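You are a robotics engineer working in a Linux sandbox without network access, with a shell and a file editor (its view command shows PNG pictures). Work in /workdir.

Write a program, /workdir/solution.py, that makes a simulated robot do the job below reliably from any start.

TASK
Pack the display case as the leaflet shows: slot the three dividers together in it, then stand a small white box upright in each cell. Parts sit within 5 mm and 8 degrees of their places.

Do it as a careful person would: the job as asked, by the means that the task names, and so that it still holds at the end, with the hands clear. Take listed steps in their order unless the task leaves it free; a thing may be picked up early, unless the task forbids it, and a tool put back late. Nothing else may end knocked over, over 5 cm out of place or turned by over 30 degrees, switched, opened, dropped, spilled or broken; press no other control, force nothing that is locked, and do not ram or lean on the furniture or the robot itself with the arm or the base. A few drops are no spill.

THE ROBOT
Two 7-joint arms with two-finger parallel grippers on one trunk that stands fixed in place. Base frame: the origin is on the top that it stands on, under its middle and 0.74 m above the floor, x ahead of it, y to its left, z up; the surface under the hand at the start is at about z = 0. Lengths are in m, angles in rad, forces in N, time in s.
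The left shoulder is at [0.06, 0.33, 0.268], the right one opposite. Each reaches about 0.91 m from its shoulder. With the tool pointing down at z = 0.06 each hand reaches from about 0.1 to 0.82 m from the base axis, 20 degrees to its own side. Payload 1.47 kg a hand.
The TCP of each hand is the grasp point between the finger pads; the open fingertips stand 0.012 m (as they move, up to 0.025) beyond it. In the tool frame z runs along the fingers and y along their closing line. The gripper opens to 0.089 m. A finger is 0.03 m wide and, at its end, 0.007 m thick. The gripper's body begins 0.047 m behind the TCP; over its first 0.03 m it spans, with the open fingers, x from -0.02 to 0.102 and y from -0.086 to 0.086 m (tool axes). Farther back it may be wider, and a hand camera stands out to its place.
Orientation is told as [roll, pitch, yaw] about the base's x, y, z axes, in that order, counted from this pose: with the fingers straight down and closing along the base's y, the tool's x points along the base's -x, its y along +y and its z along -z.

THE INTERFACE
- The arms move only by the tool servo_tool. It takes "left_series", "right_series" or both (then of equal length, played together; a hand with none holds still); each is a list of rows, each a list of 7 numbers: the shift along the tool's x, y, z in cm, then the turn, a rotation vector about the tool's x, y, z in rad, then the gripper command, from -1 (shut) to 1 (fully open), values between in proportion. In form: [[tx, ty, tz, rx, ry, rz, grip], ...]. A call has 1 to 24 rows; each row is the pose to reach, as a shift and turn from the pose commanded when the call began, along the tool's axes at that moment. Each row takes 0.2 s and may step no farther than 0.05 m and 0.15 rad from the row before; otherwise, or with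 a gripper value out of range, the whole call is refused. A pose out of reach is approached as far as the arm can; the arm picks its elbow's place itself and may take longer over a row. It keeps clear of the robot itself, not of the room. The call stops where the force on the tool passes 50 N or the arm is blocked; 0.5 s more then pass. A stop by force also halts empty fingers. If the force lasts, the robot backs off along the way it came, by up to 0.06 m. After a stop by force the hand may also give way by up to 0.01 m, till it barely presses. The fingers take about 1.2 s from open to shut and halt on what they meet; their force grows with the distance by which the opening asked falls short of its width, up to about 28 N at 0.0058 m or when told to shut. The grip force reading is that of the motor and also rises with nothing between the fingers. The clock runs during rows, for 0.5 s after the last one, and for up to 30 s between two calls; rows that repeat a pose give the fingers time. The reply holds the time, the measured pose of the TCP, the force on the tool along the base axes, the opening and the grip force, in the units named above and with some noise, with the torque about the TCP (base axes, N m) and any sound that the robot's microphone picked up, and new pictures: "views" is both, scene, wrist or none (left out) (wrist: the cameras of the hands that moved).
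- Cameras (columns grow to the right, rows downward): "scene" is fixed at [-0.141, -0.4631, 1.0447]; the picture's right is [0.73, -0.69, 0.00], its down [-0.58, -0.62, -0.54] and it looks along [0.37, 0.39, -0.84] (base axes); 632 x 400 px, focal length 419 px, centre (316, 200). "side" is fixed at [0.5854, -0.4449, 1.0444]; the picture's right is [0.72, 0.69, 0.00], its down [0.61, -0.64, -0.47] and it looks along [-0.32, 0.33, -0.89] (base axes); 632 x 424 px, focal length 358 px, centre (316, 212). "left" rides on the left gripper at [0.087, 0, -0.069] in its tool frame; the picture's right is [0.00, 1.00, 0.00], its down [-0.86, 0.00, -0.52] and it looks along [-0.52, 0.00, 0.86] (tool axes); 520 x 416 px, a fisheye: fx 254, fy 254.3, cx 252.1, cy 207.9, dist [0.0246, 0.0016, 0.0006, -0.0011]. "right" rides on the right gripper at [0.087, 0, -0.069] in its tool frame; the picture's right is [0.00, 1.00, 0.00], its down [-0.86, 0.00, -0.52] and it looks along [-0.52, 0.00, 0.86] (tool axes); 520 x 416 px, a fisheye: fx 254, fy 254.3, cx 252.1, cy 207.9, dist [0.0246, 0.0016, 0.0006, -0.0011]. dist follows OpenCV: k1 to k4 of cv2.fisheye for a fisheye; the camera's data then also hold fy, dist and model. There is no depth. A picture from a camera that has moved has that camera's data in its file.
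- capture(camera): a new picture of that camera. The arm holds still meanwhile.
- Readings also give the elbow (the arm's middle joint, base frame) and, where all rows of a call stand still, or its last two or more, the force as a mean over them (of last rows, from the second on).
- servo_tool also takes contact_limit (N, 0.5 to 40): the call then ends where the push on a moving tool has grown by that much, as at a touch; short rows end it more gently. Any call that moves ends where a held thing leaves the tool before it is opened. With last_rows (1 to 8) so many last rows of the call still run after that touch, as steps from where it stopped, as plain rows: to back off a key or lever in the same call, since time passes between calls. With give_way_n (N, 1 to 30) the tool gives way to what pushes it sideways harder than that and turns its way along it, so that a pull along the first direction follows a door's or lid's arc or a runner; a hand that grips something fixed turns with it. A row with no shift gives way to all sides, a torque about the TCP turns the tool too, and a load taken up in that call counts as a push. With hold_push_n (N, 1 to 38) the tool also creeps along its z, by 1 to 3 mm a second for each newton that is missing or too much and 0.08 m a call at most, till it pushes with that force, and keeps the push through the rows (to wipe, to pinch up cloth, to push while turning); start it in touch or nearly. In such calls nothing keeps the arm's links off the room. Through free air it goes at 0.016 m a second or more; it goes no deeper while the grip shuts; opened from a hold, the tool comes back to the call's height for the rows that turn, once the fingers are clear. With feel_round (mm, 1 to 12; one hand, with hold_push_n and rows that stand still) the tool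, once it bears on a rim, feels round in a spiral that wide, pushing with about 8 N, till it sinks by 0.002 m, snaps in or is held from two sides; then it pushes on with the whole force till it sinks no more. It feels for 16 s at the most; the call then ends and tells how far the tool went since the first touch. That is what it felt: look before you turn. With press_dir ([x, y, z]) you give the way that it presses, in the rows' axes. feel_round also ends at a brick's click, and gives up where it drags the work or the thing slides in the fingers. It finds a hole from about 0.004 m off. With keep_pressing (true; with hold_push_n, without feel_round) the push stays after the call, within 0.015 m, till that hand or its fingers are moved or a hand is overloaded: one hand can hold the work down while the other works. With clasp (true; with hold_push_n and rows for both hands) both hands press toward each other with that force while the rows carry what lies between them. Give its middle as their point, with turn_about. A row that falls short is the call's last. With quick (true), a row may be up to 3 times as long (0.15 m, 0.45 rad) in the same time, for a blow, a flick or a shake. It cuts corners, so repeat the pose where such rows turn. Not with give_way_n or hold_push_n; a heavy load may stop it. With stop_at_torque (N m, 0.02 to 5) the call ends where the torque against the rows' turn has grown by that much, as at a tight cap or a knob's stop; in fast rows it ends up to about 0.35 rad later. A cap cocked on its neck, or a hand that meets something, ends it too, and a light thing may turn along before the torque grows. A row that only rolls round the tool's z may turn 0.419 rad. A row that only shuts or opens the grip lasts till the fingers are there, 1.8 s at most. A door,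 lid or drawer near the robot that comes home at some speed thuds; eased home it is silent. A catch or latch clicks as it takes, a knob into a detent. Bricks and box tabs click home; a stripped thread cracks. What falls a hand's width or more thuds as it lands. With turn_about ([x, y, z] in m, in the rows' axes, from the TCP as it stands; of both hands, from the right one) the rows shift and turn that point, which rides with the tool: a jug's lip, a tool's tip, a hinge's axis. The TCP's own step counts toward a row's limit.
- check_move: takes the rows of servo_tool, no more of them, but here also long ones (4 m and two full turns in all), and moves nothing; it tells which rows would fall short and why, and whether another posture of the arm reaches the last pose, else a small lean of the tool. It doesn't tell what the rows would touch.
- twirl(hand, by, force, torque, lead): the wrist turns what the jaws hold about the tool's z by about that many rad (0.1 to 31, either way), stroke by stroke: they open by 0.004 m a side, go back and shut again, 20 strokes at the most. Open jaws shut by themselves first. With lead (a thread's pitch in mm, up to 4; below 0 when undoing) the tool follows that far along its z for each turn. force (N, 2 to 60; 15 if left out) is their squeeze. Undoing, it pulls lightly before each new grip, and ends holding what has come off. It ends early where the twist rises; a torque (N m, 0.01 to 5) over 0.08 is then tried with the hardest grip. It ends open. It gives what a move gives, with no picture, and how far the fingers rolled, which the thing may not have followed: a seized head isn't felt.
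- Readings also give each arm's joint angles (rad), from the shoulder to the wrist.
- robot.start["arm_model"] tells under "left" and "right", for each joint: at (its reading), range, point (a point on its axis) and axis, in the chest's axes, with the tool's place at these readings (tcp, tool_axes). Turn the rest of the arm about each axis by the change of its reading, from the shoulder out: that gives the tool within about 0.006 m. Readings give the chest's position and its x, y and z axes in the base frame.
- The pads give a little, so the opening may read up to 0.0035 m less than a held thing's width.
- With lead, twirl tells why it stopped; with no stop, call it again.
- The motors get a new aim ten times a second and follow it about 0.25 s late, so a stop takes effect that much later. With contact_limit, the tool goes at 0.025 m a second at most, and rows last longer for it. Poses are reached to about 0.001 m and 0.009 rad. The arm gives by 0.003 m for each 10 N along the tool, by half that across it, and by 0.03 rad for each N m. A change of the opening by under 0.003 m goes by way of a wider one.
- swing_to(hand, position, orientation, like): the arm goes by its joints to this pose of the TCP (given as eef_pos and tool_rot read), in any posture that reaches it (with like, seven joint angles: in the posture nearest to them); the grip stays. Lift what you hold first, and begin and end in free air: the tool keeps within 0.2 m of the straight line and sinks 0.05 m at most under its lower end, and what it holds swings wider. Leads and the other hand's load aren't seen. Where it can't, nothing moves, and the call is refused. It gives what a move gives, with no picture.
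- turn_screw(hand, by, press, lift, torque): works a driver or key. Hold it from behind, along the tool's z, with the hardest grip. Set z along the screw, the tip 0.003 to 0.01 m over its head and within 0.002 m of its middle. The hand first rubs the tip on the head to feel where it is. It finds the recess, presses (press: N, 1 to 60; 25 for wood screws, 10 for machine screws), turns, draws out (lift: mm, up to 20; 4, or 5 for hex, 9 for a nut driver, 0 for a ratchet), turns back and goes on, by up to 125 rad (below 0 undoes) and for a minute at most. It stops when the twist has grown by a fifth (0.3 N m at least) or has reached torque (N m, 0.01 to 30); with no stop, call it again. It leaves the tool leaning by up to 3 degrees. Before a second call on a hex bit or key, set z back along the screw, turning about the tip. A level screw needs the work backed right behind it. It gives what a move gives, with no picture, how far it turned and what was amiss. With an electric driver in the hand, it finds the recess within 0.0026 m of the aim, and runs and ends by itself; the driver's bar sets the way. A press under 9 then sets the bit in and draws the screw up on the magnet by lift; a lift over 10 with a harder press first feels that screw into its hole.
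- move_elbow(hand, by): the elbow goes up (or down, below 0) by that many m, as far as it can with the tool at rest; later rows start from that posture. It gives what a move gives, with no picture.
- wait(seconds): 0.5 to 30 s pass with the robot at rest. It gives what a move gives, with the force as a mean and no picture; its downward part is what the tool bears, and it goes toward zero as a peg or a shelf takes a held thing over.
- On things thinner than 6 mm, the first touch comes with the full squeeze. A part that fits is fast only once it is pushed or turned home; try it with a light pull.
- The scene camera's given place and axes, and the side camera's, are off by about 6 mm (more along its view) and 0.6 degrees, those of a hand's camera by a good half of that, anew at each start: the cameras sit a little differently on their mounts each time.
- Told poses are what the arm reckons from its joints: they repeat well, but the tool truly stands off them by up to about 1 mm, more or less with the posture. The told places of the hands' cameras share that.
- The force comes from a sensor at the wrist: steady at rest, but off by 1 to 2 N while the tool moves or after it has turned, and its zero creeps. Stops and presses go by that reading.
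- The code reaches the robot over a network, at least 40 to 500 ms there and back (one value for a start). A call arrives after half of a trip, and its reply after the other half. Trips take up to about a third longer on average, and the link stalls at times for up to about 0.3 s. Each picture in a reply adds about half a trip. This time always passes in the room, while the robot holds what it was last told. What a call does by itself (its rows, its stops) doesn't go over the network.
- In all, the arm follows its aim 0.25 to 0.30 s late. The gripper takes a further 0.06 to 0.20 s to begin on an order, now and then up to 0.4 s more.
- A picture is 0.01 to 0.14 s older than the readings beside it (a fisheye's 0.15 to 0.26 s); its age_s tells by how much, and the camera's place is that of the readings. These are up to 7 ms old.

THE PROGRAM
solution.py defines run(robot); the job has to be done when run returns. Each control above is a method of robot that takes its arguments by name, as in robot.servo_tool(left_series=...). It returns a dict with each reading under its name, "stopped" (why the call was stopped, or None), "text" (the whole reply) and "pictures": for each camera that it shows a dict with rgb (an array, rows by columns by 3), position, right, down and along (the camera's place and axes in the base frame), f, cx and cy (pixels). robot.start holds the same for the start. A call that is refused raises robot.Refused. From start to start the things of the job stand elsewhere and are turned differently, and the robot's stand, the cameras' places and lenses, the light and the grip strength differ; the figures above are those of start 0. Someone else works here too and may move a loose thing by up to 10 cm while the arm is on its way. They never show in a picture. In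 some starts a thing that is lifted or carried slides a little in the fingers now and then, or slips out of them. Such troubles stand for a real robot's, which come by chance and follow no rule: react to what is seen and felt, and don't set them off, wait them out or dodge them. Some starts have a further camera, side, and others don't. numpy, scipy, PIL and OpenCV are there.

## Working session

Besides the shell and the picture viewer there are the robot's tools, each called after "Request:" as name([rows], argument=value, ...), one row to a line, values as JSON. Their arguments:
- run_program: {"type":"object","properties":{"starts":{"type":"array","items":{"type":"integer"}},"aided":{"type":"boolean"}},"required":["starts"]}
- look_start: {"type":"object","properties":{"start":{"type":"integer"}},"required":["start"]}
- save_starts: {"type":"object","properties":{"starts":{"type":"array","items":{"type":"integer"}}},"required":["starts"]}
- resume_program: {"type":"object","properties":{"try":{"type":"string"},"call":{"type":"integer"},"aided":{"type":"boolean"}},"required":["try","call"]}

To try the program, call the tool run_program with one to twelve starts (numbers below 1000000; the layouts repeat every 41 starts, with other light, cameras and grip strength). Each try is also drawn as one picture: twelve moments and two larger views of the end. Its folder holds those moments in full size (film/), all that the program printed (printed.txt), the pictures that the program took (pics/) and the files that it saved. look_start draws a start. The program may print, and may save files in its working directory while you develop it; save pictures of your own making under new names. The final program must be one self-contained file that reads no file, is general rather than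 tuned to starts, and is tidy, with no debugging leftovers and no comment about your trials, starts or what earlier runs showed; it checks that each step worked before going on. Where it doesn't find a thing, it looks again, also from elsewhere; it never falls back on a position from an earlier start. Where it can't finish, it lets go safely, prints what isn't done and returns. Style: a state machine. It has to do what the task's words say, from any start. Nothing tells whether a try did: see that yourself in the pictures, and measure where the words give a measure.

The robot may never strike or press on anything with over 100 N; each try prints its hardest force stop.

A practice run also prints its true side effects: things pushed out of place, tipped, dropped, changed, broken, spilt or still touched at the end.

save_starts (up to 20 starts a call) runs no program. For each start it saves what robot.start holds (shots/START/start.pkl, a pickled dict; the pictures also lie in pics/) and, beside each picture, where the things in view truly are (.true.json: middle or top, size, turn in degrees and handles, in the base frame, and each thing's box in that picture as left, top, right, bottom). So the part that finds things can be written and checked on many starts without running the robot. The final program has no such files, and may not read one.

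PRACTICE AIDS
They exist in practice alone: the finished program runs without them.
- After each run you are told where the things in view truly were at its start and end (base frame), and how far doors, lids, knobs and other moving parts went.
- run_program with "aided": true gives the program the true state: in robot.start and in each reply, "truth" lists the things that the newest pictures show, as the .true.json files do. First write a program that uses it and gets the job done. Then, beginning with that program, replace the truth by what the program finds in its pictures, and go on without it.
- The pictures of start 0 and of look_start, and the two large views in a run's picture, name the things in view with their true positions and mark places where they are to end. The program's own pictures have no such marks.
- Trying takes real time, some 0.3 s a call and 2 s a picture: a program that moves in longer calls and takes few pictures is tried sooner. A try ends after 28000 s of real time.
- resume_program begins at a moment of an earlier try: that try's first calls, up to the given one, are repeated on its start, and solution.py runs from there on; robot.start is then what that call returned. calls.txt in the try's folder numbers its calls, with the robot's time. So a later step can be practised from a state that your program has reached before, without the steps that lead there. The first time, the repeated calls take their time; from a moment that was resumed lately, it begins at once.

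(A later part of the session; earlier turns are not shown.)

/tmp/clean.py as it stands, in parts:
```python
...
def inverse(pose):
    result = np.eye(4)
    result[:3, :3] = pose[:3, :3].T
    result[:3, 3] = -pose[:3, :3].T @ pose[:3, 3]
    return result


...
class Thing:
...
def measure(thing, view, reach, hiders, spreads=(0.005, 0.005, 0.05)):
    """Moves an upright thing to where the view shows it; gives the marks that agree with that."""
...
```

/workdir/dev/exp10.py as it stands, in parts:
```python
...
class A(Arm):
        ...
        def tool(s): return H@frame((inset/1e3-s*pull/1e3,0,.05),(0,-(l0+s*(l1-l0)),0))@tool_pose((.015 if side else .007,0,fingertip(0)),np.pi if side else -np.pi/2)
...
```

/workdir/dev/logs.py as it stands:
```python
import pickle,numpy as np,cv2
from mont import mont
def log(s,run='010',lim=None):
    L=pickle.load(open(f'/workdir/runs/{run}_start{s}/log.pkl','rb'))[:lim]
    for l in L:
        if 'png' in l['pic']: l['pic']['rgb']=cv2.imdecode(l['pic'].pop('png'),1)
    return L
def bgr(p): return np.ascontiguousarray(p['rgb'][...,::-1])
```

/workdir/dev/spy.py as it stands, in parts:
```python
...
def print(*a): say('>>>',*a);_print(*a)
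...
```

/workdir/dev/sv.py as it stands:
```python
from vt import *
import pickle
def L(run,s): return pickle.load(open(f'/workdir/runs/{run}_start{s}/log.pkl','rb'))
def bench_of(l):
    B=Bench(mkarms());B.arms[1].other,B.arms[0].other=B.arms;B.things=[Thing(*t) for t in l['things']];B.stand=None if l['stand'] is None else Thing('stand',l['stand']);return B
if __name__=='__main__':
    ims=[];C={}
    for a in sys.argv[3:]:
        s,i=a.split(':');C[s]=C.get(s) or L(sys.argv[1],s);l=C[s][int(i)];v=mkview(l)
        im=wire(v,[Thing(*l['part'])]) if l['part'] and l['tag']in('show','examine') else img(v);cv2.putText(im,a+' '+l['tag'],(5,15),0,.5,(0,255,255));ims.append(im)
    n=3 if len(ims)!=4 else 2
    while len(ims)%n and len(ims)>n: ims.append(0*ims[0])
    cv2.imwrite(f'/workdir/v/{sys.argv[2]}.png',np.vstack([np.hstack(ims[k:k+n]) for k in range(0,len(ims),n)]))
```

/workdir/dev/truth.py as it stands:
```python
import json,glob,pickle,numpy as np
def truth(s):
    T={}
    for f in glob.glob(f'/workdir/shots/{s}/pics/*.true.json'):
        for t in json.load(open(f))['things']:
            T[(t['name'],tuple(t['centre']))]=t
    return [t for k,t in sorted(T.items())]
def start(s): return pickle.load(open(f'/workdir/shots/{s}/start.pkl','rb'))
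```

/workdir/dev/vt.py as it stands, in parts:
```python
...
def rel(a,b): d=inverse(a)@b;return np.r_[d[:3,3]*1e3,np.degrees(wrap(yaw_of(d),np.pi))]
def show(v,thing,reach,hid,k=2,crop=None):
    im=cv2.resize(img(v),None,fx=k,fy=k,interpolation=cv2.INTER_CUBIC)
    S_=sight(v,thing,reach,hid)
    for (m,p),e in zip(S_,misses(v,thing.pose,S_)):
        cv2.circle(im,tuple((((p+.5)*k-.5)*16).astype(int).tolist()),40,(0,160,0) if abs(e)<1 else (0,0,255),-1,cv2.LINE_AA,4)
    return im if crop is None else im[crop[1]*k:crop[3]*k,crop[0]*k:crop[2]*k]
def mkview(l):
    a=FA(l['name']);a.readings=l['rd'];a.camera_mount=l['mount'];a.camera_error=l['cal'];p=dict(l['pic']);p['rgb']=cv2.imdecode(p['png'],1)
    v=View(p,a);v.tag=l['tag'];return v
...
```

```bash
cd /workdir/dev; head -24 /workdir/runs/039_start125/out.txt | cut -c1-220; python - <<'E'
import pickle,numpy as np
L=pickle.load(open('/workdir/runs/039_start125/log.pkl','rb'))
last=None
for i,l in enumerate(L):
    c=[t for t in l['truth'] or [] if 'case' in t['name']]
    b=[(t[1][:3,3]*1e3).round(1).tolist() for t in l['things'] if t[0]=='case']
    cur=(c and (c[0]['centre'],c[0]['yaw'],c[0]['tilt']),b)
    if c and cur!=last: print(i,l['tag'],cur);last=cur
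E
```

```text
begin
111 #16 calibrate_cameras [-2.2 -1.7 -4.4 -0.1 -0.6 -2.2  2.4] [  0.6  -2.5 -12.    0.7   7.4   1.6   1.1] [284.6 249.8  40. ] -89.93
111 #16 find_parts [] [('ca', 285, 250), ('le', 588, 209), ('sh', 326, 539), ('lo', 383, 513), ('lo', 439, 487), ('bo', 87, 114), ('bo', 455, -221), ('bo', 561, -69), ('bo', 398, 31), ('bo', 327, -273), ('bo', 226, -155)
111 #16 choose the short divider left cost 0.1 lean 0.0 off 0 [326.  538.5] 
DROP short divider 4 of 9 [302.5 378.1]
>>> Setback: the short divider is not in the fingers, which stand 0 mm apart
170 #20 recover left -> search
187 #23 search left -> find_fallen
   found short divider 0.45 [294. 352.  66.] tilt 66 err [-0.1  0.5  0.8  1.4]
   found short divider 0.44 [292. 350.  64.] tilt 66 err [-2.  -0.7 -0.8  0.7]
   found short divider 0.49 [294. 351.  66.] tilt 66 err [-0.3  0.4  0.6  0.9]
219 #27 examine left -> judge
219 #27 rescue seize left first 0 cost 0.5 slant 1.0 at [-54.1   0.   42.1] suits True
264 #27 seize left -> lift_out
272 #27 lift_out left -> regrasp
272 #27 regrasp left -> show
   found short divider 0.57 [329.  30. 300.] tilt 20 err [ 0.  -0.1  0.4  0.5]
   corrected [ 0.7  0.  -0.3] [ 0.  -0.3 -0. ] err [-0.1  0.2  0.4  0.4]
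287 #29 show left -> level
299 #30 level left -> bring
DROP short divider 5 of 6 [339.  249.8]
>>> Setback: the short divider is not in the fingers, which stand 0 mm apart
306 #30 recover left -> search
326 #33 search left -> find_fallen
6 survey (([0.285, 0.25, 0.04], -90.0, 0), [])
8 calibrate_cameras (([0.285, 0.25, 0.04], -90.0, 0), [[286.3, 258.7, 40.0]])
13 calibrate_cameras (([0.285, 0.25, 0.04], -90.0, 0), [[284.9, 250.2, 40.0]])
17 approach (([0.285, 0.25, 0.04], -90.0, 0), [[284.6, 249.8, 40.0]])
38 show (([0.333, 0.269, 0.088], -75.0, 27), [[284.6, 249.8, 40.0]])
43 insert (([0.341, 0.274, 0.09], -74.0, 28), [[284.6, 249.8, 40.0]])
44 insert (([0.337, 0.261, 0.101], -78.0, 41), [[284.6, 249.8, 40.0]])
45 insert (([0.335, 0.255, 0.094], -87.0, 32), [[284.6, 249.8, 40.0]])
46 insert (([0.329, 0.25, 0.059], -90.0, 13), [[284.6, 249.8, 40.0]])
47 insert (([0.328, 0.249, 0.059], -90.0, 13), [[284.6, 249.8, 40.0]])
48 insert (([0.328, 0.25, 0.059], -90.0, 13), [[284.6, 249.8, 40.0]])
49 insert (([0.326, 0.25, 0.058], -90.0, 13), [[284.6, 249.8, 40.0]])
50 insert (([0.325, 0.25, 0.058], -90.0, 13), [[284.6, 249.8, 40.0]])
56 show (([0.325, 0.25, 0.058], -90.0, 13), [[319.0, 251.4, 40.0]])
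61 insert (([0.323, 0.25, 0.058], -90.0, 12), [[319.0, 251.4, 40.0]])
62 insert (([0.326, 0.251, 0.058], -90.0, 13), [[319.0, 251.4, 40.0]])
63 insert (([0.325, 0.25, 0.059], -89.0, 12), [[319.0, 251.4, 40.0]])
64 insert (([0.318, 0.25, 0.057], -90.0, 12), [[319.0, 251.4, 40.0]])
65 insert (([0.34, 0.257, 0.07], -86.0, 4), [[319.0, 251.4, 40.0]])
66 insert (([0.341, 0.254, 0.07], -88.0, 5), [[319.0, 251.4, 40.0]])
67 insert (([0.333, 0.251, 0.059], -90.0, 14), [[319.0, 251.4, 40.0]])
68 show (([0.332, 0.25, 0.059], -90.0, 14), [[319.0, 251.4, 40.0]])
73 insert (([0.331, 0.251, 0.059], -90.0, 13), [[319.0, 251.4, 40.0]])
74 insert (([0.329, 0.251, 0.059], -90.0, 13), [[319.0, 251.4, 40.0]])
75 insert (([0.328, 0.251, 0.059], -90.0, 13), [[319.0, 251.4, 40.0]])
76 insert (([0.329, 0.25, 0.059], -90.0, 12), [[319.0, 251.4, 40.0]])
77 insert (([0.329, 0.251, 0.059], -90.0, 13), [[319.0, 251.4, 40.0]])
78 insert (([0.327, 0.251, 0.059], -90.0, 13), [[319.0, 251.4, 40.0]])
79 insert (([0.329, 0.25, 0.062], -89.0, 9), [[319.0, 251.4, 40.0]])
80 insert (([0.335, 0.251, 0.06], -90.0, 14), [[319.0, 251.4, 40.0]])
81 remeasure_case (([0.335, 0.25, 0.06], -90.0, 14), [[319.0, 251.4, 40.0]])
86 show (([0.335, 0.25, 0.06], -90.0, 14), [[328.5, 251.2, 40.0]])
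91 insert (([0.333, 0.251, 0.059], -90.0, 14), [[328.5, 251.2, 40.0]])
92 insert (([0.331, 0.251, 0.059], -90.0, 13), [[328.5, 251.2, 40.0]])
93 insert (([0.336, 0.249, 0.06], -90.0, 14), [[328.5, 251.2, 40.0]])
94 insert (([0.339, 0.25, 0.061], -90.0, 14), [[328.5, 251.2, 40.0]])
95 insert (([0.338, 0.25, 0.06], -90.0, 14), [[328.5, 251.2, 40.0]])
96 insert (([0.335, 0.25, 0.061], -90.0, 15), [[328.5, 251.2, 40.0]])
97 insert (([0.339, 0.25, 0.062], -90.0, 12), [[328.5, 251.2, 40.0]])
99 remeasure_case (([0.302, -0.468, 0.095], 59.0, 29), [[328.5, 251.2, 40.0]])
```

View /workdir/runs/039_start125/film.png

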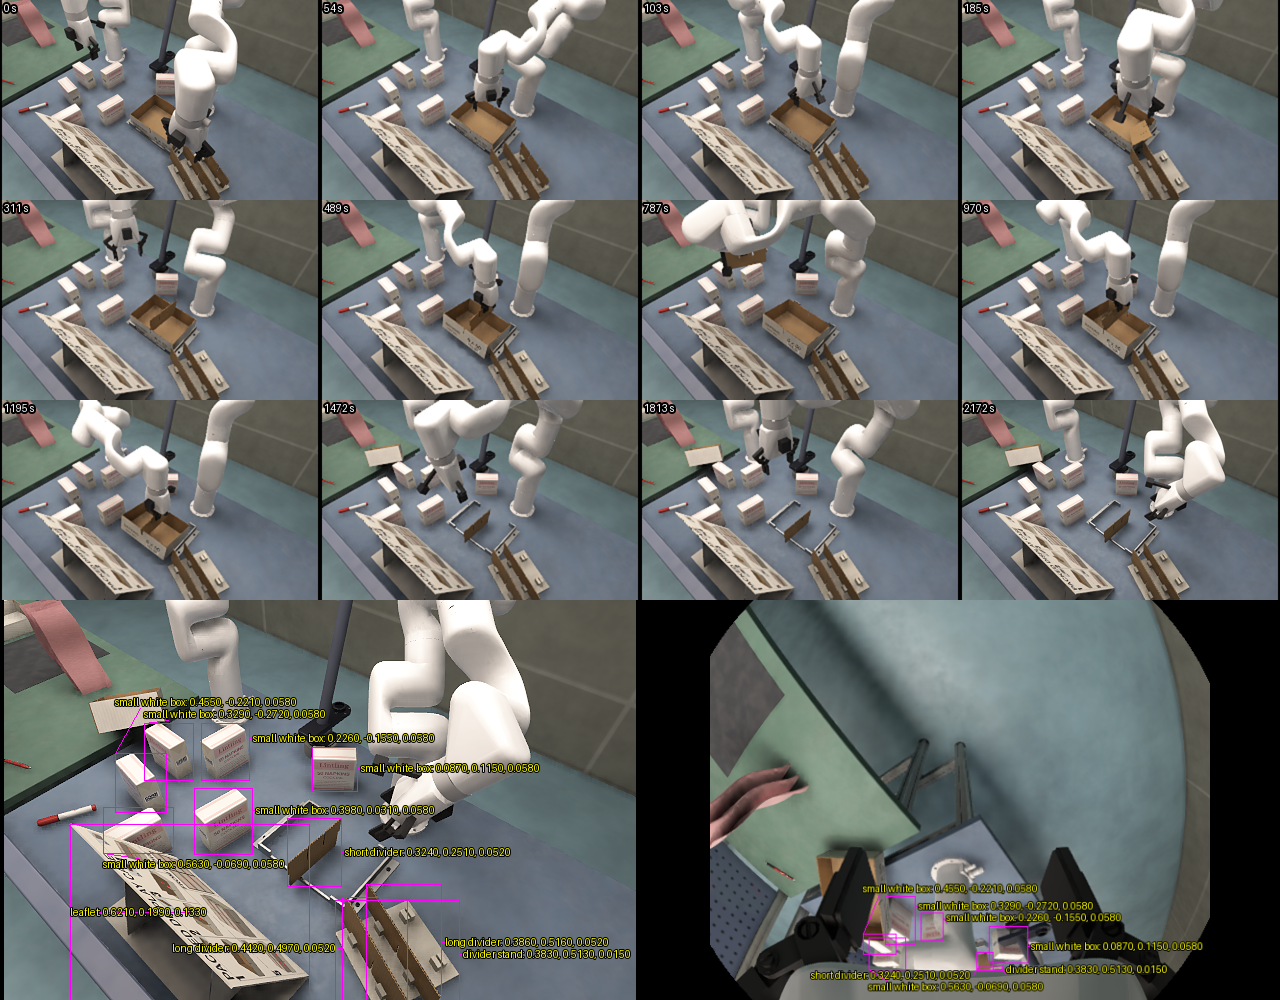

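```bash
cd /workdir/dev; sed -n 24,34p /workdir/runs/039_start125/out.txt | cut -c1-160; python - <<'E'
import pickle,numpy as np
L=pickle.load(open('/workdir/runs/039_start125/log.pkl','rb'))
print([t for t in L[37]['truth'] if 'short' in t['name']])
E
python sv.py 039 a 125:34 125:35 125:36 125:37; grep -n "slid in" /workdir/runs/039_start129/out.txt | head -2;  grep -B12 -A22 -m1 "slid in" /workdir/runs/039_start129/out.txt | cut -c1-150
```

```text
326 #33 search left -> find_fallen
   found short divider 0.44 [285. 252.  88.] tilt 8 err [-0.5 -0.2  3.2  1.5]
   found short divider 0.50 [288. 252.  88.] tilt 6 err [3.3 0.  3.5 0.2]
   found short divider 0.47 [285. 252.  85.] tilt 7 err [-0.4 -0.4 -0.1  1.2]
356 #37 examine left -> judge
356 #37 rescue seize right first 0 cost 0.7 slant 0.3 at [10.   0.  38.5] suits True
389 #37 seize right -> ease_up
394 #37 ease_up right -> lift_out
401 #37 lift_out right -> regrasp
401 #37 regrasp right -> show
   found short divider 0.50 [330. -29. 298.] tilt 1 err [ 0.1 -0.3 -0.6 -0.4]
[{'name': 'short divider', 'centre': [0.285, 0.252, 0.085], 'size': [0.179, 0.003, 0.088], 'yaw': 179.0, 'tilt': 6, 'foot_top_z': [0.032, 0.139]}]
151:>>> Setback: the long divider has slid in the fingers
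159:>>> Setback: the long divider has slid in the fingers
   found long divider 0.62 [345.  46.  87.] tilt 91 err [-0.9  0.6  0.2  0. ]
1297 #110 examine left -> judge
1297 #110 rescue seize left first 0 cost 0.8 slant 1.3 at [50.   0.  38.5] suits True
1325 #110 seize left -> ease_up
1327 #110 ease_up left -> lift_out
1334 #110 lift_out left -> regrasp
1334 #110 regrasp left -> show
   found long divider 0.59 [331.  28. 300.] tilt 1 err [ 0.2 -1.1  0.8  0.1]
   corrected [-0.9 -0.  -0.3] [-0.   0.7  0. ] err [-0.6  0.4  0.8 -0.3]
1347 #112 show left -> level
1358 #113 level left -> bring
   hold #114 0.16 [0. 0. 0. 0. 0.]
>>> Setback: the long divider has slid in the fingers
1370 #114 recover left -> regrasp
1370 #114 regrasp left -> show
   found long divider 0.62 [334.  23. 300.] tilt 0 err [-0.  -0.3  0.7 -0.5]
   corrected [-0.1 -7.6  0. ] [ 0. -0. -0.] err [-0.5  0.5  0.7 -0.5]
1384 #116 show left -> level
1394 #117 level left -> bring
   hold #118 0.14 [0. 0. 0. 0. 0.]
>>> Setback: the long divider has slid in the fingers
1406 #118 recover left -> regrasp
1406 #118 regrasp left -> show
   found long divider 0.63 [335.  21. 299.] tilt 1 err [ 0.2 -0.7  0.5  0. ]
   corrected [-0.1 -8.8 -0.5] [ 0.   0.4 -0. ] err [-0.2  0.1  0.5  0. ]
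1420 #120 show left -> level
1431 #121 level left -> bring
   hold #122 0.12 [0. 0. 0. 0. 0.]
>>> Setback: the long divider has slid in the fingers
1442 #122 recover left -> regrasp
1442 #122 regrasp left -> show
   found long divider 0.63 [335.  21. 300.] tilt 1 err [-0.4 -0.7  0.9 -0.2]
   corrected [ 0.4 -8.9  0.4] [ 0.  -0.1 -0. ] err [-0.8  0.   0.9 -0.2]
1457 #124 show left -> level
1468 #125 level left -> bring
```

View /workdir/v/a.png

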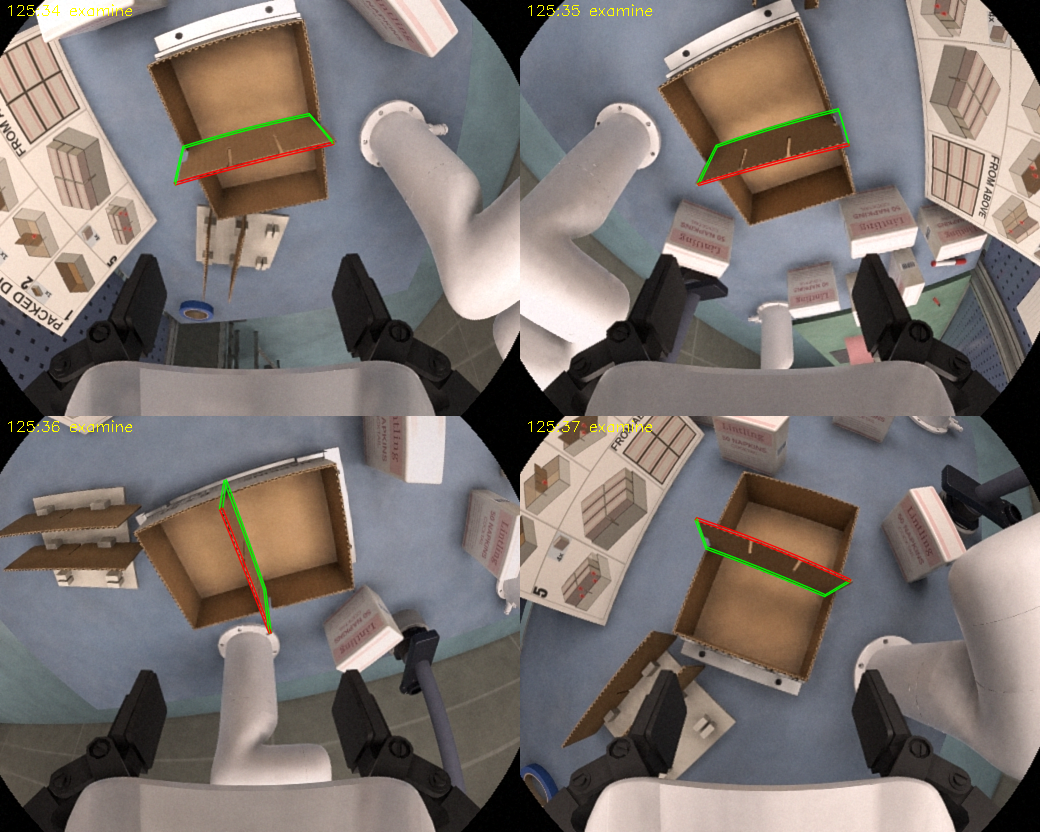

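```bash
cd /workdir/dev; python sv.py 039 a 129:113 129:114; sed -n 296,430p p4_vision.py
```

```text
    along: np.ndarray
    length: float

    @property
    def left(self):
        return np.cross(UP, self.along)


def marks_along(response, start, end, length):
    start, end = np.array(start, float), np.array(end, float)
    whole = np.linalg.norm(end - start)
    count = max(1, round(whole / length))
    return [Mark(response, start + (end - start) * (k + 0.5) / count, unit(end - start), whole / count)
            for k in range(count)]


def marks_of(thing, eye):
    """The marks, in the thing's frame, that show from `eye`; the thing lies to their right."""
    x, y, z = thing.half
    eye = carry(inverse(thing.pose), eye)
    marks = []
    for s in (-1, 1):
        if thing.kind == "case":
            marks += marks_along(card_edge, (s * 0.008, s * y, z), (s * (x - 0.004), s * y, z), 0.02)
            marks += marks_along(card_edge, (-s * (x - 0.004), s * y, z), (-s * 0.008, s * y, z), 0.02)
            marks += marks_along(card_edge, (s * x, s * (y - 0.004), z), (s * x, -s * (y - 0.004), z), 0.02)
        elif thing.kind == "box":
            marks += marks_along(stripe, (-0.05, s * STRIPE_SIDE, z), (0.05, s * STRIPE_SIDE, z), 0.02)
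            side, end = rounded_edge(y, z, s * eye[1], eye[2]), rounded_edge(x, z, s * eye[0], eye[2])
            marks += marks_along(box_edge, (-s * 0.05, s * side[0], side[1]), (s * 0.05, s * side[0], side[1]), 0.033)
            marks += marks_along(box_edge, (s * end[0], s * 0.012, end[1]), (s * end[0], -s * 0.012, end[1]), 0.012)
            if s * eye[0] > x + 0.015 and not thing.packed:
                marks += marks_along(box_edge, (s * x, s * 0.012, 0.002 - z), (s * x, -s * 0.012, 0.002 - z), 0.012)
        else:
            if s * eye[1] < y:
                marks += marks_along(card_edge, (-s * (x - 0.004), s * y, z), (s * (x - 0.004), s * y, z), 0.016)
            corners = [(x, z), (x, 0.005), (x - TAB * (thing.kind == "short divider"), 0.005 - z)]
            out, up = max(corners, key=lambda corner: (corner[0] - s * eye[0]) / (eye[2] - corner[1]))
            marks.append(Mark(card_end, np.array([s * out, 0, up]), np.array([0, -s, 0]), 0.010))
    return marks


def rounded_edge(half, top, eye_out, eye_up):
    """Where on a box's rounded top edge the light top seems to end: (outward, upward)."""
    angle = np.clip(np.arctan2(eye_up - top, half - eye_out), 0, np.pi / 2)
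    return half - BOX_ROUNDING * (1 - np.sin(angle)), top - BOX_ROUNDING * (1 - np.cos(angle))


def sight(view, thing, reach, hiders):
    """Seeks the thing's marks, all together, within `reach` of where they should be: [(mark, pixel)]."""
    spacing = 0.00025
    across = np.arange(-reach - 0.006, reach + 0.006, spacing)
    hiders = [other for other in hiders if other is not thing and other.distance(thing.middle) < 0.3]
    marks = marks_of(thing, view.eye)
    shifts = np.linspace(-reach, reach, 1 + 2 * round(reach / 0.001))
    changes = lattice(shifts, shifts, shifts / thing.half[0])
    responses, offsets, votes = [], [], -20 * np.linalg.norm(changes[:, :2], axis=1)
    for mark in marks:
        along = np.linspace(-0.5, 0.5, 2 + int(mark.length / 0.0007)) * mark.length
        points = carry(thing.pose, mark.middle + across[:, None] * mark.left + along[:, None, None] * mark.along)
        colours, seen = view.sample(points)
        seen = seen.all(axis=0) & view.sample(points[[0, -1]], hiders)[1].all(axis=0)
        responses.append(np.maximum(mark.response(colours, spacing), 0) * ndimage.binary_erosion(seen, iterations=6))
        offsets.append(changes @ (*mark.left[:2], mark.middle @ mark.along))
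        votes = votes + np.interp(offsets[-1], across, np.log1p(responses[-1] ** 2))
    found = []
    for mark, response, offset in zip(marks, responses, offsets):
        k = np.clip(np.argmax(response * (np.abs(across - offset[votes.argmax()]) < 0.0015 + reach / 8)), 1, len(across) - 2)
        before, peak, after = response[k - 1:k + 2]
        if peak > max(1, before, after) and min(before, after) > 0:
            place = across[k] + spacing * (after - before) / (4 * peak - 2 * before - 2 * after)
            found.append((mark, view.pixels(carry(thing.pose, mark.middle + place * mark.left))))
    return found


def misses(view, pose, sightings):
    """By how many pixels the marks of a thing at `pose` miss their sightings."""
    if not sightings:
        return np.zeros(0)
    middles, alongs, pixels = map(np.array, zip(*[(mark.middle, mark.along, pixel) for mark, pixel in sightings]))
    expected = view.pixels(carry(pose, middles))
    way = unit(view.pixels(carry(pose, middles + 0.001 * alongs)) - expected)
    return way[:, 0] * (pixels - expected)[:, 1] - way[:, 1] * (pixels - expected)[:, 0]


def best_fit(residuals, spreads):
    """The changes, each expected within its spread, that best do away with the residuals (pixels)."""
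    spreads = np.array(spreads)

    def without_strays(scaled):
        errors = residuals(scaled * spreads)
        return np.r_[2 * np.sign(errors) * np.sqrt(np.log1p((errors / 0.7) ** 2)), scaled]

    rough = least_squares(lambda scaled: np.r_[residuals(scaled * spreads), 0.3 * scaled], 0 * spreads, loss="soft_l1")
    return least_squares(without_strays, rough.x).x * spreads


def nudged(pose, change):
    return pose @ upright((change[0], change[1], 0), change[2])


def measure(thing, view, reach, hiders, spreads=(0.005, 0.005, 0.05)):
    """Moves an upright thing to where the view shows it; gives the marks that agree with that."""
    expected = thing.pose
    for within in (reach, 0.6 * reach, 0.002):
        sightings = sight(view, thing, within, hiders)
        thing.pose = nudged(expected, best_fit(lambda change: misses(view, nudged(expected, change), sightings), spreads))
    return [mark for (mark, _), miss in zip(sightings, misses(view, thing.pose, sightings)) if abs(miss) < 2]


def calibrate(views, case, hiders, camera_spreads):
    """Finds, from several views of the case, its pose and how their camera sits on its mount.

    Gives the number of marks that agree with the result.
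    """
    arm = views[0].arm
    known_error = arm.camera_error
    for reach in (0.014, 0.003):
        sightings = [sight(view, case, reach, hiders) for view in views]

        def residuals(change):
            arm.camera_error = known_error + change[3:]
            return np.concatenate([misses(v, nudged(case.pose, change), s) for v, s in zip(views, sightings)])

        change = best_fit(residuals, [0.01, 0.01, 0.1, *camera_spreads])
        errors = residuals(change)
        case.pose = nudged(case.pose, change)
    return np.sum(np.abs(errors) < 1)


# ------------------------------------------------------------------------------ the part in the hand

SLIDE_LIMITS = (-0.009, -0.0015, -0.024, -0.25, -0.02), (0.009, 0.0015, 0.012, 0.25, 0.02)
```

View /workdir/v/a.png

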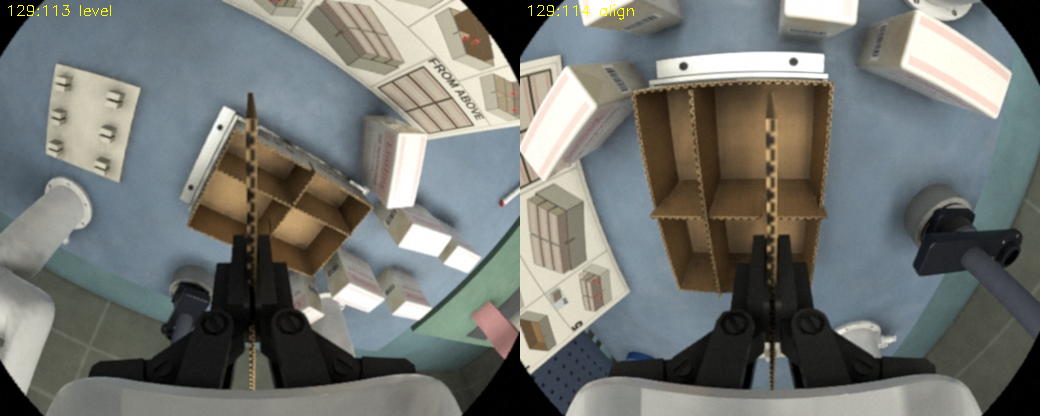

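```bash
cd /workdir/dev; cat sv.py; cat vt.py; sed -n 235,294p p4_vision.py
```

```text
from vt import *
import pickle
def L(run,s): return pickle.load(open(f'/workdir/runs/{run}_start{s}/log.pkl','rb'))
def bench_of(l):
    B=Bench(mkarms());B.arms[1].other,B.arms[0].other=B.arms;B.things=[Thing(*t) for t in l['things']];B.stand=None if l['stand'] is None else Thing('stand',l['stand']);return B
if __name__=='__main__':
    ims=[];C={}
    for a in sys.argv[3:]:
        s,i=a.split(':');C[s]=C.get(s) or L(sys.argv[1],s);l=C[s][int(i)];v=mkview(l)
        im=wire(v,[Thing(*l['part'])]) if l['part'] and l['tag']in('show','examine') else img(v);cv2.putText(im,a+' '+l['tag'],(5,15),0,.5,(0,255,255));ims.append(im)
    n=3 if len(ims)!=4 else 2
    while len(ims)%n and len(ims)>n: ims.append(0*ims[0])
    cv2.imwrite(f'/workdir/v/{sys.argv[2]}.png',np.vstack([np.hstack(ims[k:k+n]) for k in range(0,len(ims),n)]))
import sys,time,os
exec(''.join(open(f'/workdir/dev/{p}.py').read() for p in('p1_geometry','p2_arm','p3_plan','p3b_rescue','p4_vision','p4b_fallen')))
from logs import log,bgr,mont
from truth import truth
np.set_printoptions(precision=2,suppress=True,linewidth=200)
_A={}
class FA(Arm):
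    def __init__(s,name,oth=None):
        if not _A: _A.update({a.name:a for a in mkarms()})
        s.__dict__.update(_A[name].__dict__);s.robot=None;s.camera_error=np.zeros(7);s._o=oth;s.other=oth or FA('left' if name=='right' else 'right',s)
    def reading(s,w): return np.array((s._o or s).readings[f"{s.name}_{w}"])
def things_of(T):
    out=[]
    for t in T:
        k={'display case':'case','small white box':'box'}.get(t['name'],t['name'])
        if k not in SIZES: continue
        c=list(t['centre'])
        if k=='box' and abs(c[2]-.058)<.0011: c[2]=.0575
        P=upright(c,np.radians(t['yaw']))
        if k=='leaflet': P=P@frame((0,-0.023,0),(-LEAFLET_LEAN,0,0))
        out.append(Thing(k,P)); out[-1].tilt=t['tilt']
    return out
def views(s,run='010'):
    A={h:FA(h) for h in('left','right')};V=[]
    for l in log(s,run):
        if l['name'] not in A: continue
        a=A[l['name']];a.readings=l['rd'];a.camera_mount=l.get('mount',inverse(a.pose)@camera_pose(l['pic']));v=View(l['pic'],a);v.tag=l['tag'];v.truth=things_of(l['truth'] or []);v.rd=l['rd'];v.opening=a.opening;V.append(v)
    return A,V
def img(v): return np.ascontiguousarray((v.rgb[...,::-1]-4).astype(np.uint8))
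def draw(v,things,im=None,col=(0,255,0),k=1):
    im=img(v) if im is None else im
    for t in things:
        x,y,z=t.half
        loop=[(-x,-y,z),(x,-y,z),(x,y,z),(-x,y,z),(-x,-y,z)] if t.kind!='leaflet' else [(-x,0,z),(x,0,z),(x,0,-z),(-x,0,-z),(-x,0,z)]
        P=np.concatenate([np.linspace(a,b,8) for a,b in zip(loop,loop[1:])])
        cv2.polylines(im,[(((v.pixels(carry(t.pose,P))+.5)*k-.5)*16).astype(np.int32)],False,col,1,cv2.LINE_AA,4)
    return im
S=(18,0,29,6,22,8,33,2)
def views2(s,run,lim=None):
    """views with the calibration, things and grasp that the program had"""
    V=[];L=log(s,run,lim);cal={}
    for l in L: cal[l['name']]=l['cal']
    for i,l in enumerate(L):
        a=FA(l['name']);a.readings=l['rd'];a.camera_mount=l['mount'];a.camera_error=cal[l['name']]
        v=View(l['pic'],a);v.i=i;v.tag=l['tag'];v.truth=things_of(l['truth'] or []);v.rd=l['rd'];v.opening=a.opening
        v.things=[Thing(*t) for t in l['things']];v.part=l['part'] and Thing(*l['part']);v.grasp=l['grasp'];V.append(v)
    return V
def near(v,kind,p):
    c=[t for t in v.truth if t.kind==kind]
    return min(c,key=lambda t:np.linalg.norm(t.middle-p)) if c else None
def rel(a,b): d=inverse(a)@b;return np.r_[d[:3,3]*1e3,np.degrees(wrap(yaw_of(d),np.pi))]
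def show(v,thing,reach,hid,k=2,crop=None):
    im=cv2.resize(img(v),None,fx=k,fy=k,interpolation=cv2.INTER_CUBIC)
    S_=sight(v,thing,reach,hid)
    for (m,p),e in zip(S_,misses(v,thing.pose,S_)):
        cv2.circle(im,tuple((((p+.5)*k-.5)*16).astype(int).tolist()),40,(0,160,0) if abs(e)<1 else (0,0,255),-1,cv2.LINE_AA,4)
    return im if crop is None else im[crop[1]*k:crop[3]*k,crop[0]*k:crop[2]*k]
def mkview(l):
    a=FA(l['name']);a.readings=l['rd'];a.camera_mount=l['mount'];a.camera_error=l['cal'];p=dict(l['pic']);p['rgb']=cv2.imdecode(p['png'],1)
    v=View(p,a);v.tag=l['tag'];return v
def falls(pat='*'):
    import glob,pickle
    return [o for f in sorted(glob.glob(f'/workdir/data/fall_{pat}.pkl')) for o in pickle.load(open(f,'rb'))]
class FR:
    import pickle
    start=pickle.load(open('/workdir/shots/0/start.pkl','rb'))
def mkarms():
    rd=dict(FR.start);return [Arm(FR,n,rd) for n in('right','left')]
def mkbench(o,fitted=()):
    B=Bench(mkarms());B.things=[Thing(*t) for t in o['L'][0]['things']]
    for t in B.things:
        for f in fitted:
            if t.packed and t.kind==f.kind and np.linalg.norm(t.middle-f.middle)<.03: t.pose=f.pose
    B.stand=standing('stand',(*o['stand']['centre'][:2],np.radians(o['stand']['yaw'])));return B
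def wire(v,things,im=None,col=(0,255,0)):
    im=img(v) if im is None else im
    for t in things:
        C=lattice(*[(-h,h) for h in t.half])
        for a,b in itertools.combinations(C,2):
            if np.sum(a!=b)==1: cv2.polylines(im,[(v.pixels(carry(t.pose,np.linspace(a,b,8)))*16).astype(np.int32)],False,(0,0,255) if col==(0,255,0) and min(a[2],b[2])>0 else col,1,cv2.LINE_AA,4)
    return im
        found.append(home_in(kind, place, views, hiders, 0.6 * pitch, 2))
    return without_overlaps([pair for pair in found if pair[0] >= least], known)[:most]


def home_in(kind, place, views, hiders, pitch, count):
    """(likeness, thing) for the best place within `count` steps of `place`."""
    for step, count in ((pitch, count), (pitch * 2 / 3, 2), (pitch / 3, 2)):
        trials = place + lattice(*[range(-count, count + 1)] * 3) * step * (1, 1, 2 / SIZES[kind][0])
        trials = trials[np.abs(trials[:, 2] - place[2]) < np.pi / 4]
        results = likeness(kind, trials, views, hiders)
        place = trials[results >= 0.97 * results.max()].mean(axis=0)
    return results.max(), standing(kind, place)


def without_overlaps(found, known):
    kept = []
    for score, thing in sorted(found, key=lambda pair: -pair[0]):
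        spine = carry(thing.pose, lattice(np.linspace(-0.6, 0.6, 9) * thing.half[0], [0], [0]))
        if all(other.distance(spine).min() > 0.012 for other in known + [t for _, t in kept]):
            kept.append((score, thing))
    return kept


# ------------------------------------------------------------------------------ measuring
# A mark is a short straight piece of a thing's outline or pattern. Its response rates each
# place across it, from right to left; above 1 means that the mark shows there.


def steps(profile, spacing, blur=0.0007):
    """The height of the step at each place of a profile."""
    return ndimage.gaussian_filter1d(profile, blur / spacing, axis=0, order=1, mode="nearest") * 2.5 * blur / spacing


def card_edge(colours, spacing):
    """Card, whether light or dark, gives way to something that isn't brown."""
    profile = colours.mean(axis=0)
    strangeness = profile @ (-0.5, 0, 1)
    inside, outside = (np.roll(strangeness / profile.mean(axis=1), round(way / spacing)) for way in (0.002, -0.002))
    return steps(strangeness, spacing) * ramp(inside, 0.4, 0.3) * ramp(outside, 0.15, 0.4) / 6


def card_end(colours, spacing):
    """A card seen edge on ends: the colour along its line becomes that of its surroundings."""
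    strangeness = ndimage.gaussian_filter1d(colours @ (-0.5, 0, 1), 1, axis=0)
    beside = np.maximum(strangeness[0], strangeness[-1])
    return steps(np.clip(strangeness.min(axis=0) / np.maximum(beside, 10), 0, 1), spacing, 0.0013) / 0.25


def box_edge(colours, spacing):
    return -steps(colours.mean(axis=0) @ (1.3, 0, -0.5), spacing) / 8


def stripe(colours, spacing):
    rise, half_width = steps(pinkness(colours.mean(axis=0)), spacing), round(0.0035 / spacing)
    return np.minimum(np.roll(rise, half_width), -np.roll(rise, -half_width)) / 0.015


@dataclass
class Mark:
    response: object
```

```bash
cd /workdir/dev; cat > t_o1.py <<'E'
# how far does watch's measure move a divider, in level and grip pictures?
from vt import *
import glob,pickle
res=[]
for r in sys.argv[1:]:
  for f in sorted(glob.glob(f'/workdir/runs/{r}_start*/log.pkl')):
    Lg=pickle.load(open(f,'rb'))
    for i,l in enumerate(Lg):
        if l['tag']=='level':
            v=mkview(l);p=Thing(l['part'][0],v.tool@inverse(l['grasp']));P=p.pose
            m=measure(p,v,.004,[],(.002,.002,.0002));d=rel(P,p.pose)
            res.append(d[:2])
            if np.abs(d[:2]).max()>2: print(r,f.split('start')[1][:3],i,d[:2].round(1),len(m),(l['grasp'][:3,3]*1e3).round(1),round(np.arcsin(l['grasp'][2,0]),2))
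res=np.abs(res);print(len(res),np.percentile(res,[50,90],axis=0))
E
OMP_NUM_THREADS=1 python t_o1.py 035 036 037 038 039 | grep -v " 129 1[2-9]"; cat > /tmp/x.py <<'E'
from sv import *
l=L('039',129)[113];v=mkview(l);p=Thing(l['part'][0],v.tool@inverse(l['grasp']))
a=show(v,p,.004,[],4,(190,70,310,260));measure(p,v,.004,[],(.002,.002,.0002));b=show(v,p,.002,[],4,(190,70,310,260))
cv2.imwrite('/workdir/v/a.png',np.hstack([a,b]))
E
PYTHONPATH=. python /tmp/x.py
```

```text
038 126 117 [-4.6  0. ] 9 [-30.7   0.   38.2] -0.0
038 138 68 [2.5 0.1] 5 [30.  -0.  37.2] -0.01
038 145 81 [-0.  -7.5] 1 [55.3 -0.  38.9] -0.01
038 148 142 [ 3.2 -0.6] 7 [10.9 -0.  45.5] -0.04
038 157 126 [-2.1  0.4] 5 [-58.7   0.   42.5] -0.06
039 126 31 [ 2.3 -0. ] 1 [-51.1  -0.   39.4] 0.03
039 128 29 [-0.9 -2.6] 3 [31.6  0.  37. ] 0.02
039 129 33 [-2.1  0. ] 1 [50.7 -0.  37.6] 0.01
039 129 113 [0.  7.6] 1 [49.1  0.  37.9] 0.01
039 129 117 [0.  8.8] 1 [49.1  0.  37.8] 0.01
039 133 64 [-1.7  2.5] 2 [57.5  0.  41. ] -0.2
039 136 45 [ 2.1 -0. ] 1 [-53.9   0.   38.3] 0.02
135 [[0.33 0.28]
 [1.43 8.7 ]]Traceback (most recent call last):
  File "/tmp/x.py", line 1, in <module>
    from sv import *
  File "/workdir/dev/sv.py", line 1, in <module>
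    from vt import *
  File "/workdir/dev/vt.py", line 2, in <module>
    exec(''.join(open(f'/workdir/dev/{p}.py').read() for p in('p1_geometry','p2_arm','p3_plan','p3b_rescue','p4_vision','p4b_fallen')))
    ~~~~^^^^^^^^^^^^^^^^^^^^^^^^^^^^^^^^^^^^^^^^^^^^^^^^^^^^^^^^^^^^^^^^^^^^^^^^^^^^^^^^^^^^^^^^^^^^^^^^^^^^^^^^^^^^^^^^^^^^^^^^^^^^^^^
  File "<string>", line 11, in <module>
ModuleNotFoundError: No module named 'cv2'
```

View /workdir/v/a.png

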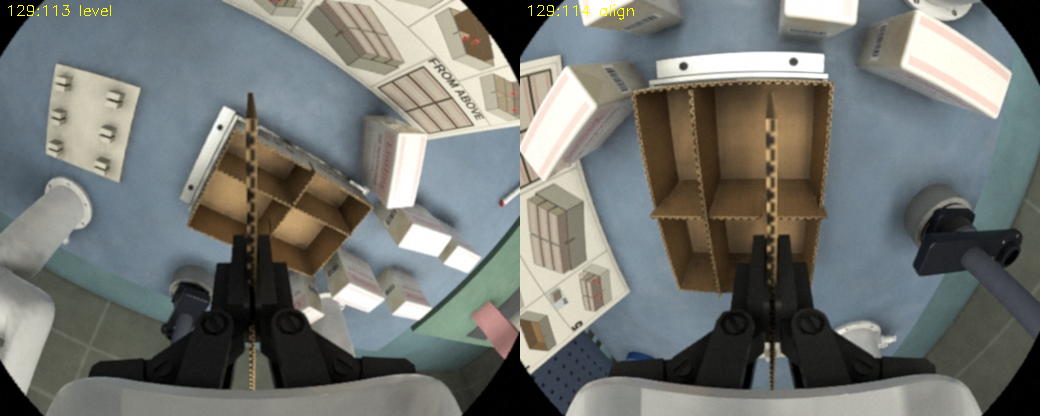

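```bash
cd /workdir/dev; cat > t_o2.py <<'E'
from vt import *
import glob,pickle,collections
res=collections.defaultdict(list)
for r in sys.argv[1:]:
  for f in sorted(glob.glob(f'/workdir/runs/{r}_start*/log.pkl')):
    Lg=pickle.load(open(f,'rb'))
    for i,l in enumerate(Lg):
        if l['tag']=='grip' and Lg[i-1]['tag']=='grip':
            v=mkview(l);p=Thing(*l['part']);P=p.pose
            m=measure(p,v,.004,[],(.002,.002,.0002));d=rel(P,p.pose)
            res[p.kind].append((len(m),*np.abs(d[:2])))
for k,r in res.items():
    r=np.array(r);print(k,len(r),np.sort(r[:,0])[:12],np.percentile(r[:,1:],[50,90,100],axis=0).T.round(1).tolist())
E
OMP_NUM_THREADS=1 python t_o2.py 035 036 037; grep -h -B3 "Setback.*not in the fingers" /workdir/runs/03[2-7]_*/out.txt | grep "left the tool" | awk '{print $2,$3,$4}' | sort | uniq -c | awk '{printf "%s %s:%s; ",$2,$4,$1}'
```

```text
short divider 36 [3. 3. 3. 3. 4. 4. 4. 4. 4. 4. 4. 4.] [[0.2, 0.5, 0.8], [0.5, 0.9, 2.6]]
long divider 74 [4. 4. 4. 4. 4. 4. 4. 4. 4. 4. 4. 4.] [[0.2, 0.4, 3.5], [0.3, 0.9, 1.2]]
box 226 [ 8.  9.  9.  9.  9. 10. 10. 10. 10. 10. 10. 10.] [[0.2, 0.5, 1.1], [0.3, 0.8, 1.3]]
bring 10:2; bring 11:1; bring 19:1; bring 4:2; bring 7:2; bring 8:1; bring 9:2; insert 8:1; lift 1:1; lift 3:9; show 9:1; 
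```

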